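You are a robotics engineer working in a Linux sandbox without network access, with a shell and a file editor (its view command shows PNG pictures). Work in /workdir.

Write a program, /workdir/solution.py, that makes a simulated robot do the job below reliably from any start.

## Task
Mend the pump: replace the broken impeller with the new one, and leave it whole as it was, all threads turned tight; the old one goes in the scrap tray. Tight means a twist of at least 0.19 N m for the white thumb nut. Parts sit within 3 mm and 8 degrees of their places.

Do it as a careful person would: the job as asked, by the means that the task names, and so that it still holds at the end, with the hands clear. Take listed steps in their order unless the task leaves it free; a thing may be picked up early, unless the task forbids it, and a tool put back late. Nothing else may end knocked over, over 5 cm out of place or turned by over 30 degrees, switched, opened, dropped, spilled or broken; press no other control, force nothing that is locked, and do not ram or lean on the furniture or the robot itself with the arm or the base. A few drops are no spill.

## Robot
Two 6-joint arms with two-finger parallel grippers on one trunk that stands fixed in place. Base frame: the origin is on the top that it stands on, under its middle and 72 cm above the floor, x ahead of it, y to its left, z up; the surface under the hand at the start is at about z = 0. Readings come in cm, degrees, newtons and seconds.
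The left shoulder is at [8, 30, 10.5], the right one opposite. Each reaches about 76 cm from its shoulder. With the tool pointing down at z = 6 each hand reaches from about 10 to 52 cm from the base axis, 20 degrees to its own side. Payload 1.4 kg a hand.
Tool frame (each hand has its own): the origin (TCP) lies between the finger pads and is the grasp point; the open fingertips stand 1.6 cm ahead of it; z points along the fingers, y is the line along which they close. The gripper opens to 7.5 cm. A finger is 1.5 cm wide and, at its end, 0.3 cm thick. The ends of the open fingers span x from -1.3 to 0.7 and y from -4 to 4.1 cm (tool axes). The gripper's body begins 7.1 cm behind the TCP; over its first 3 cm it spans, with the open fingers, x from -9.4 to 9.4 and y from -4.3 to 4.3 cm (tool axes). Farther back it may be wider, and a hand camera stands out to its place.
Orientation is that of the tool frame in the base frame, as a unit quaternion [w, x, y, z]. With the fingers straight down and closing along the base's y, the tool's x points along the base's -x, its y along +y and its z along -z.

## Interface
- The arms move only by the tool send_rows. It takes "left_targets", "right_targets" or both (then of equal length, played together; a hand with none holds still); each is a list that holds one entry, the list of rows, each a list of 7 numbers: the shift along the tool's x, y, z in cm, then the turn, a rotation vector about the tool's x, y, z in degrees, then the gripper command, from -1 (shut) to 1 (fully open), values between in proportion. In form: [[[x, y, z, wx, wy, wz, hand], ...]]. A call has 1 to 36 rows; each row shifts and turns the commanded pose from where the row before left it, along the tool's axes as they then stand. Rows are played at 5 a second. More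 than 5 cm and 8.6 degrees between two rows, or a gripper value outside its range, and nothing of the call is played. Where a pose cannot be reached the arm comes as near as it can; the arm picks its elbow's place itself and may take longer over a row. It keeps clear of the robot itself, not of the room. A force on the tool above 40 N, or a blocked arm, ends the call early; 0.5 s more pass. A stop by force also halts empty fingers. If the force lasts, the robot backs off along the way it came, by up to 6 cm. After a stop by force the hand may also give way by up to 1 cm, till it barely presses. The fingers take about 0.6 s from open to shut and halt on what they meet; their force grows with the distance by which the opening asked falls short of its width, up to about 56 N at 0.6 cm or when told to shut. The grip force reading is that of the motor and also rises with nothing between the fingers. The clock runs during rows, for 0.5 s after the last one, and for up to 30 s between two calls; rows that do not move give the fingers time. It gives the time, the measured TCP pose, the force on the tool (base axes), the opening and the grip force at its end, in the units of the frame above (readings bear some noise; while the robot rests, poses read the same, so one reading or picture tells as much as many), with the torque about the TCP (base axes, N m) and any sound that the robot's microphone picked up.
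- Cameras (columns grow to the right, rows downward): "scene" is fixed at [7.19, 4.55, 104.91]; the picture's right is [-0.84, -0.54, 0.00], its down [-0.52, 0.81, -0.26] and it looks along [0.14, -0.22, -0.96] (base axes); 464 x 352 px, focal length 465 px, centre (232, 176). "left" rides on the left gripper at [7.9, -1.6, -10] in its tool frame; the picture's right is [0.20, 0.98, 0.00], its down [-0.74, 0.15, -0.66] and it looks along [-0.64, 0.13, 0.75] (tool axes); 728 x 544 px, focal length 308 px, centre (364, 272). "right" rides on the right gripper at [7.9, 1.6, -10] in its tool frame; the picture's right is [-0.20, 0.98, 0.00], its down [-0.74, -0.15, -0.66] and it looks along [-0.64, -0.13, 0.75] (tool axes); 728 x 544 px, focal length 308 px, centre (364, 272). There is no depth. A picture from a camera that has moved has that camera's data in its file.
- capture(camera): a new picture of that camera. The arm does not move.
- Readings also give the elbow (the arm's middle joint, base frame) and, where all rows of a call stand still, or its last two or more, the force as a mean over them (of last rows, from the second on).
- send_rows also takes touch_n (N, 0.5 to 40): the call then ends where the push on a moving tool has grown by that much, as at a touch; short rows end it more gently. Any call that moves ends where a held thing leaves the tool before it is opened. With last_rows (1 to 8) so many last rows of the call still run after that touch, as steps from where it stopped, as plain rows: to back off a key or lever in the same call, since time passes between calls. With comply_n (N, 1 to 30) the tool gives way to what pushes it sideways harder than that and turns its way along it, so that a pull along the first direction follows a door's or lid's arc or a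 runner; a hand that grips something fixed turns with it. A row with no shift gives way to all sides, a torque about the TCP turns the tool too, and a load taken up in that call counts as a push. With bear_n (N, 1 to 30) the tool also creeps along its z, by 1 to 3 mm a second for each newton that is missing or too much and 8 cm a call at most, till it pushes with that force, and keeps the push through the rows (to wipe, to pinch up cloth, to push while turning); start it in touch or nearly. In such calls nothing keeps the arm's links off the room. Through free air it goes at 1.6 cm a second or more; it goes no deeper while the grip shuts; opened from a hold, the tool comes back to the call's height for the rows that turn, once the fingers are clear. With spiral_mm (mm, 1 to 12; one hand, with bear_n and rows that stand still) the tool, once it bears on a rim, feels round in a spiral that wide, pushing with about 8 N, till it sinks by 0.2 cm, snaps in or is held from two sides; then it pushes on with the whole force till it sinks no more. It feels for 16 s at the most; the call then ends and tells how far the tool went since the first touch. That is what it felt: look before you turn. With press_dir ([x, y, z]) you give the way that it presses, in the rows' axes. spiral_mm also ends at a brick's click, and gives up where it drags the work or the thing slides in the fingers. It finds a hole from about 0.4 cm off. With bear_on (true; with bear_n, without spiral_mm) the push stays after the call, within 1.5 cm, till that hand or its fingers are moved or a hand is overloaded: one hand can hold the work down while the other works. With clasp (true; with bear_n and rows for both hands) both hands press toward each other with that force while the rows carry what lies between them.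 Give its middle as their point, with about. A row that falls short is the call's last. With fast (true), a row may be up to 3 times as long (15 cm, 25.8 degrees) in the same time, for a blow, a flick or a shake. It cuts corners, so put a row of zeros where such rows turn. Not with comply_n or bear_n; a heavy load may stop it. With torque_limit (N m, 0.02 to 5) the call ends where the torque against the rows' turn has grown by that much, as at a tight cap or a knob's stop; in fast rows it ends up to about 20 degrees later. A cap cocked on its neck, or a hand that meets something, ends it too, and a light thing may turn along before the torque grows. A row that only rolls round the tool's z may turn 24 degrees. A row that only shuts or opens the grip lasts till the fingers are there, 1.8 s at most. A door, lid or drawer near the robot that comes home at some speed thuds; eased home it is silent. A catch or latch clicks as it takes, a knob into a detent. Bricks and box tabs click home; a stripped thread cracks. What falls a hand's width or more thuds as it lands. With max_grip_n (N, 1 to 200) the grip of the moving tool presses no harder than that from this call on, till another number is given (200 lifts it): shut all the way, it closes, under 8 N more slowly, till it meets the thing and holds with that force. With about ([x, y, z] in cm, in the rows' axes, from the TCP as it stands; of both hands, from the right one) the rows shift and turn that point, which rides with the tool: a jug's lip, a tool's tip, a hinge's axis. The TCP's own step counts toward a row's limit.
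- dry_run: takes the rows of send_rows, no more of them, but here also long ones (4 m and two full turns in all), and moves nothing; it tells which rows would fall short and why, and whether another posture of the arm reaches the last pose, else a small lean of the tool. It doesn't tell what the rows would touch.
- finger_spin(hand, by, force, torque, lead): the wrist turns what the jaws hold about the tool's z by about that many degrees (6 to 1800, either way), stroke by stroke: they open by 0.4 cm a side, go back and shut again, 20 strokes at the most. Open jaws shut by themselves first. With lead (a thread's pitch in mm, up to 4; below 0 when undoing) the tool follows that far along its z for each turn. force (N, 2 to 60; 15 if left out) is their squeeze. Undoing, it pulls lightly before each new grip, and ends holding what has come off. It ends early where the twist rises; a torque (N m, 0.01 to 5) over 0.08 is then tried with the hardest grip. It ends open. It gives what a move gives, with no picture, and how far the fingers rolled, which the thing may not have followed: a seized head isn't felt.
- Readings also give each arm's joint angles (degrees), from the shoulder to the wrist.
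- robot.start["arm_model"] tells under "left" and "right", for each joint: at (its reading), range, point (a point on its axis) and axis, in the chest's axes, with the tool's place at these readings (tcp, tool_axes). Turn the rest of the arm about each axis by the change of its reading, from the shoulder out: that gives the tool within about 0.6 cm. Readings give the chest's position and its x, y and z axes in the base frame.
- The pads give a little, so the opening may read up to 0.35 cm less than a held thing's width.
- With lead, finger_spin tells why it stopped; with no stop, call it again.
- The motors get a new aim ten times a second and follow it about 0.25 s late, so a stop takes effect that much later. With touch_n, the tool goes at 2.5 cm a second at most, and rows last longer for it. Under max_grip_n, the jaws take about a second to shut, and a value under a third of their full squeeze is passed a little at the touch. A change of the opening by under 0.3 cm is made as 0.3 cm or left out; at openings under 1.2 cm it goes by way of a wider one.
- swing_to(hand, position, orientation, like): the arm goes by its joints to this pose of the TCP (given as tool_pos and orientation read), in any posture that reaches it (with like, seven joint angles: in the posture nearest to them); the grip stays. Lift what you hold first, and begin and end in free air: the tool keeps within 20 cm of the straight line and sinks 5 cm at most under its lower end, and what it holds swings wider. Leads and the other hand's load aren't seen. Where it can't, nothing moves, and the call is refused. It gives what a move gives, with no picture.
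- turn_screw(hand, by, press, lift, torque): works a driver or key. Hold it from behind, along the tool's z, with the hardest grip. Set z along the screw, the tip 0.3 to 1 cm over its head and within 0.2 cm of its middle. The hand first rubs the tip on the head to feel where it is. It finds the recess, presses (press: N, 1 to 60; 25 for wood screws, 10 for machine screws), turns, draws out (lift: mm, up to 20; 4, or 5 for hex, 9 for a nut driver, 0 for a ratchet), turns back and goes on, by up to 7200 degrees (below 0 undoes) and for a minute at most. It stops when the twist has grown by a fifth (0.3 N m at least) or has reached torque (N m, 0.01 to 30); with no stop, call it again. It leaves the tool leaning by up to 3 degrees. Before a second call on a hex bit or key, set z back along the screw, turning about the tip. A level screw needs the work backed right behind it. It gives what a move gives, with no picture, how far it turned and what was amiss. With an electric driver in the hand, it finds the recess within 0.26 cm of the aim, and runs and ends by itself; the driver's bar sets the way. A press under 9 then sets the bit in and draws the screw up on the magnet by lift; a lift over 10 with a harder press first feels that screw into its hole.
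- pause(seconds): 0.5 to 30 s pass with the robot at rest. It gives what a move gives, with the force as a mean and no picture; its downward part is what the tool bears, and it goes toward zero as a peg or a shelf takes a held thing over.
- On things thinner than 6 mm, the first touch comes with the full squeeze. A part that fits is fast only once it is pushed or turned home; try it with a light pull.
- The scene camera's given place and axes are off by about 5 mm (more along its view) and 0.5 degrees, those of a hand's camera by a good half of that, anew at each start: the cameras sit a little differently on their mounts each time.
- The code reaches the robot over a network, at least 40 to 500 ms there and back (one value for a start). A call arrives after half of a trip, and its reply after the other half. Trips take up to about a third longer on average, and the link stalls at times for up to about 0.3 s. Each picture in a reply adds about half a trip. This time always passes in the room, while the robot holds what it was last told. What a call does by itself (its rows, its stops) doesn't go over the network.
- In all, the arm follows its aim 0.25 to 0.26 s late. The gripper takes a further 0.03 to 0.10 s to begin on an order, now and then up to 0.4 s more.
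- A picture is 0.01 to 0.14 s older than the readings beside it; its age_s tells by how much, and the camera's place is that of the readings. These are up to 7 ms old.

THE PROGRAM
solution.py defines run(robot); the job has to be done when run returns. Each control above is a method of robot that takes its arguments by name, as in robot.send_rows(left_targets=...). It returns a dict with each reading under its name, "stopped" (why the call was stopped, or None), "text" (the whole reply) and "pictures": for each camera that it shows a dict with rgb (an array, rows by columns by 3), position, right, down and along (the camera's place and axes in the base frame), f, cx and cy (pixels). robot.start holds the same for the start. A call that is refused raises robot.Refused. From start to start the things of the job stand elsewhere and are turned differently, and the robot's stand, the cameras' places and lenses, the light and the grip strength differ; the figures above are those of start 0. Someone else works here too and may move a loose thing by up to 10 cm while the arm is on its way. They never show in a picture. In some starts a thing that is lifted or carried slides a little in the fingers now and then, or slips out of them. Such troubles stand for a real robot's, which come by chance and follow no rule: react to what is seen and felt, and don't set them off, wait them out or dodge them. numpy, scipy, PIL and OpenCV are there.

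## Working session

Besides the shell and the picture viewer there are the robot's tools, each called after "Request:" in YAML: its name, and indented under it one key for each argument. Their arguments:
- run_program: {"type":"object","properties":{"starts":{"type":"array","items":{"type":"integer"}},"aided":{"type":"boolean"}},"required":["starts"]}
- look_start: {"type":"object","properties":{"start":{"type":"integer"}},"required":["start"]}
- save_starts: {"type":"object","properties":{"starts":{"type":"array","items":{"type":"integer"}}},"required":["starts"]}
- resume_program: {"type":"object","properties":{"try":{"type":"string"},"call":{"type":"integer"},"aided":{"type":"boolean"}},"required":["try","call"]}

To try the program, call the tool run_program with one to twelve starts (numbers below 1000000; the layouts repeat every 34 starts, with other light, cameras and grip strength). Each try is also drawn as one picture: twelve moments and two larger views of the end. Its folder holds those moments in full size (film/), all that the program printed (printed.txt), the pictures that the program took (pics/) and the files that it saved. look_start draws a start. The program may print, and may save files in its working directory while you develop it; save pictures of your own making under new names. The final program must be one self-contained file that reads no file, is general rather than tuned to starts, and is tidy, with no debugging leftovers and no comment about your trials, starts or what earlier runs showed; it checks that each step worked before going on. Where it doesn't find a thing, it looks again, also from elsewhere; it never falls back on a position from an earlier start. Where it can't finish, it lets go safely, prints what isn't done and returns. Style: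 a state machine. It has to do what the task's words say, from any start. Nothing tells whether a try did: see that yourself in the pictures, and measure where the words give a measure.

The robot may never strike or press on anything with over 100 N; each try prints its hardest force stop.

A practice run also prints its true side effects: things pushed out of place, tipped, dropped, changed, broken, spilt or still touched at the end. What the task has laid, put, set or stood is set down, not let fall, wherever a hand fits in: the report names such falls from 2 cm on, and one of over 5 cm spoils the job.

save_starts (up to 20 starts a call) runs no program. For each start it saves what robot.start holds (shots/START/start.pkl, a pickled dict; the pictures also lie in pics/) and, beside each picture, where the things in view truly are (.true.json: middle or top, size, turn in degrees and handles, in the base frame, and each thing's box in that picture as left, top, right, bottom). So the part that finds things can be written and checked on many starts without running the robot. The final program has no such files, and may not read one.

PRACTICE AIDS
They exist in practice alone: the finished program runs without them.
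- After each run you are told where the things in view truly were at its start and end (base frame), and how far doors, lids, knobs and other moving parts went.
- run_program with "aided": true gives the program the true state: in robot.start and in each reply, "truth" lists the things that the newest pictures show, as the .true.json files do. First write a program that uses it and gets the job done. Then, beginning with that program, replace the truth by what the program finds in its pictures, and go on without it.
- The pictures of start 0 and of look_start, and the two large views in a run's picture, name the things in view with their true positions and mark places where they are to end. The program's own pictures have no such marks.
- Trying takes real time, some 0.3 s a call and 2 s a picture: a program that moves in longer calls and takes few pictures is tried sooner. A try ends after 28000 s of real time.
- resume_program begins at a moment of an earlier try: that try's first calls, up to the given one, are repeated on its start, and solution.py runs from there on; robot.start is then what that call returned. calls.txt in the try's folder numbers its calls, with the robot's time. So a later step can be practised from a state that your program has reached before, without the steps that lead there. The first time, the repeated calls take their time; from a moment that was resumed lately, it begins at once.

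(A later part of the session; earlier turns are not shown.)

View /tmp/m.png

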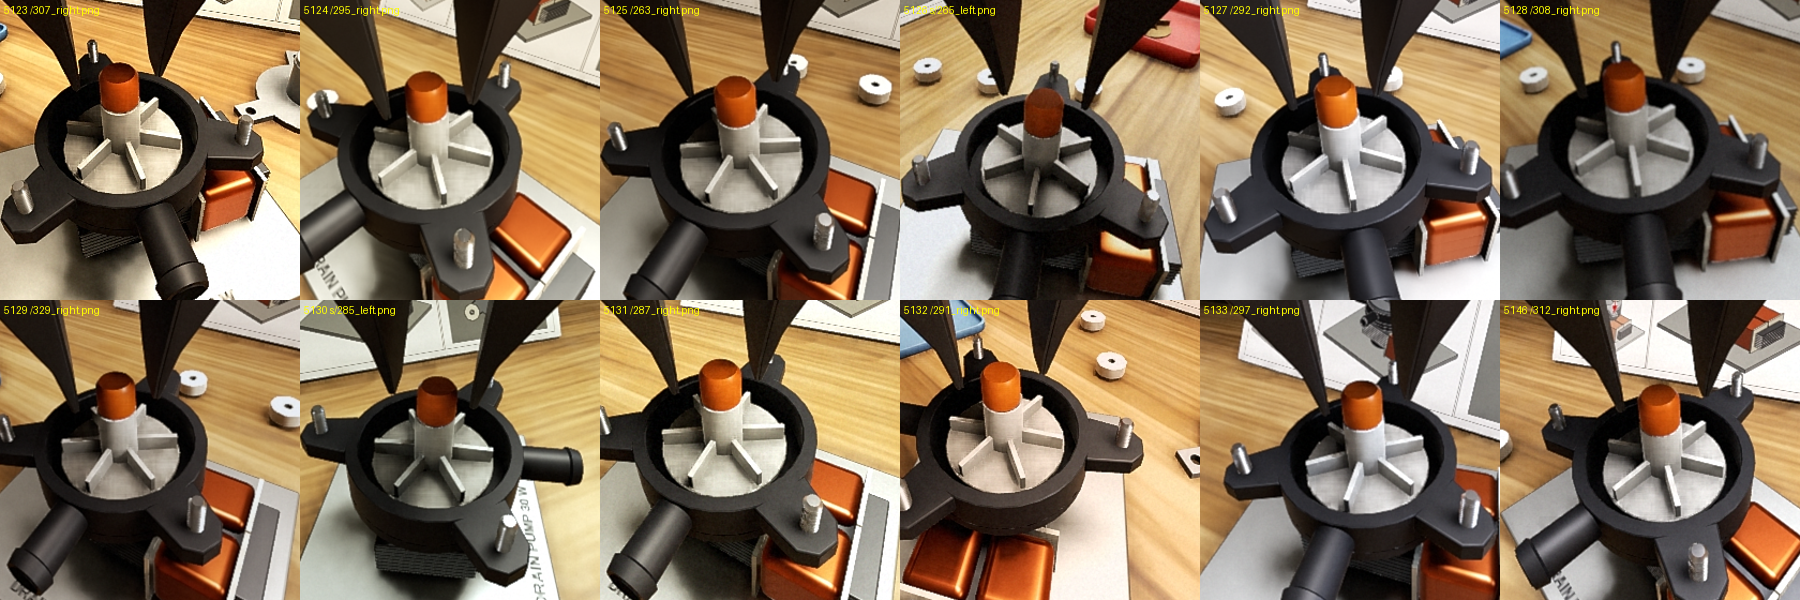

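View /tmp/ends.png

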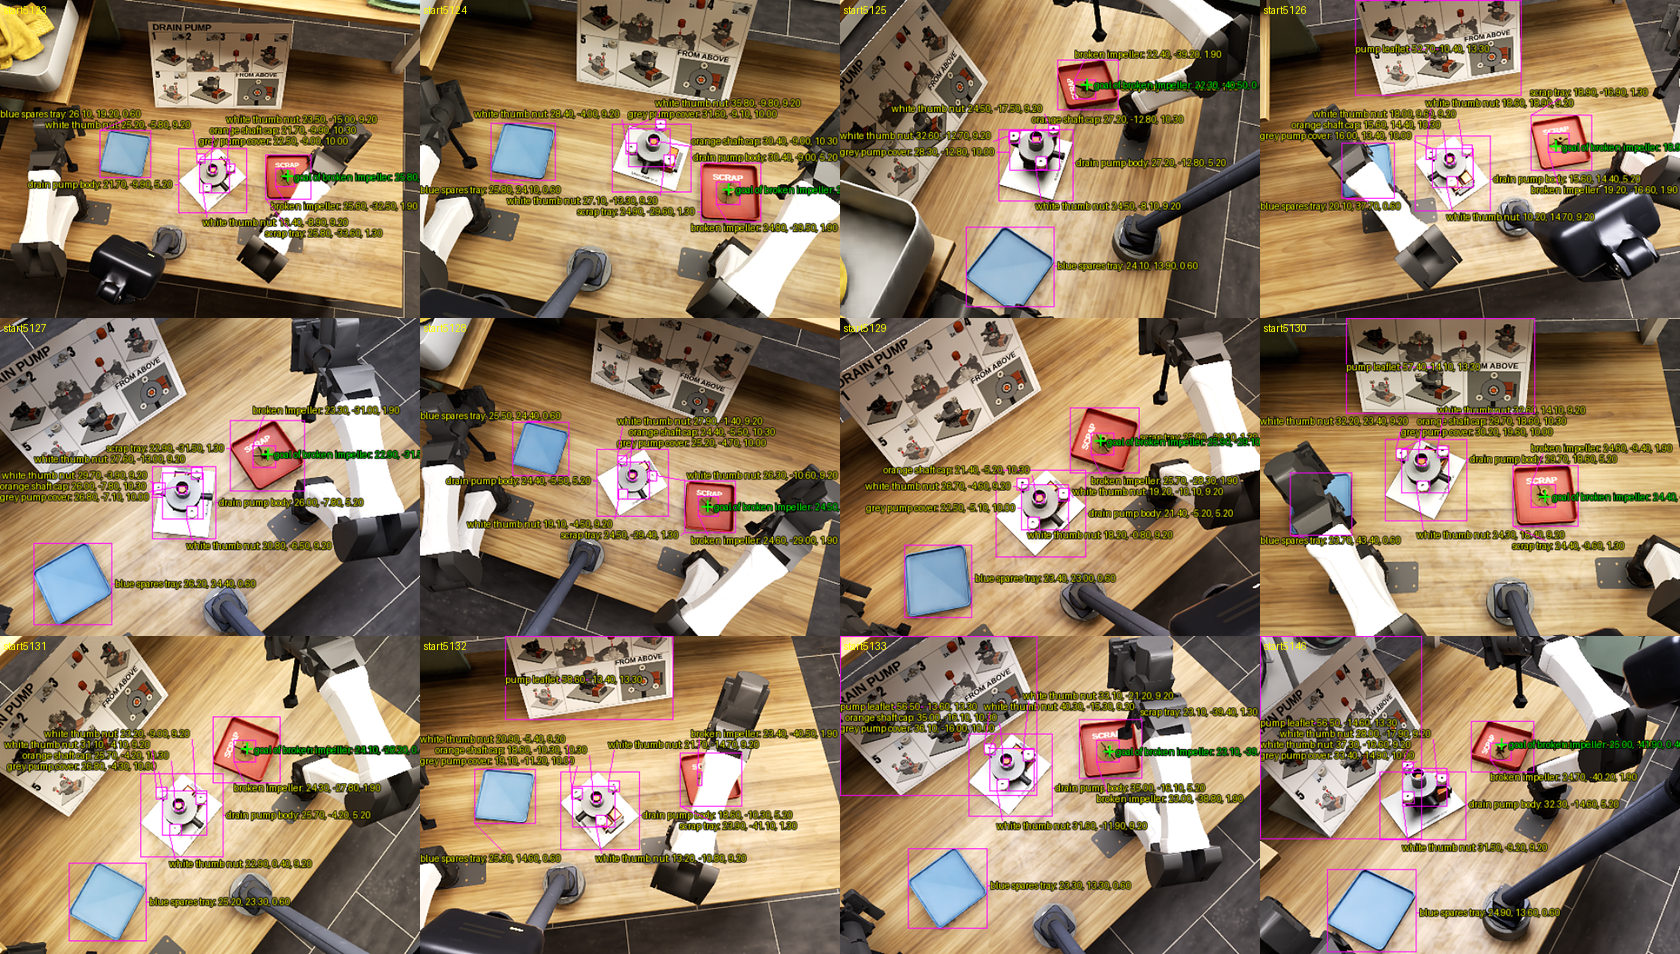

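```bash
cd /workdir && md5sum solution.py runs/044_start5146/solution.py && sed -n 1,32p solution.py && echo ---- && grep -nE "open\(|pickle|truth|log\(|imwrite|\.save|TODO|debug|start [0-9]|run [0-9]|trial" solution.py; grep -n "print(" solution.py; python3 -m pyflakes solution.py 2>/dev/null
```

```text
3cfeb1c11c3be6167419cae6832065f4  solution.py
3cfeb1c11c3be6167419cae6832065f4  runs/044_start5146/solution.py
"""Mend the pump: swap its broken impeller for the new one and put it together again.

The class Job, at the end, is the state machine. It works with two Fitters, one for each arm, which find the
things on the Bench by fitting their outlines to the cameras' pictures.
"""

from contextlib import contextmanager, suppress
from functools import cached_property
from itertools import islice, product, takewhile
from typing import NamedTuple

import cv2
import numpy as np
from scipy.spatial.distance import cdist
from scipy.spatial.transform import Rotation


# ---------------------------------------------------------------- geometry
# Lengths are in cm, angles in degrees, poses are 4 x 4 matrices.

def pose(position=(0, 0, 0), turn=(0, 0, 0)):
    """The pose with this position and this rotation vector."""
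    T = np.eye(4)
    T[:3, :3] = Rotation.from_rotvec(np.radians(turn)).as_matrix()
    T[:3, 3] = position
    return T


def upright(x, y, z, yaw=0.0):
    return pose((x, y, z), (0, 0, yaw))


----
292:        return np.log(colours + 10).reshape(*pixels.shape[:-1], 3)
1595:        def is_open(way):
1600:        return max(([Way(yaw, lean) for lean in self.LEANS if is_open(Way(yaw, lean))] for yaw in yaws), key=len)
2125:        print(f"The wrist reads {arm.torque[2]:.2f} N m on {nut.name}.")
2158:                print(f"{self.state.__name__}: {trouble}")
2328:        print("The pump is mended.")
2381:        print(f"Stopped at {self.step.__name__}. Not done: {', '.join(left) or 'taking the hands away'}.")
```

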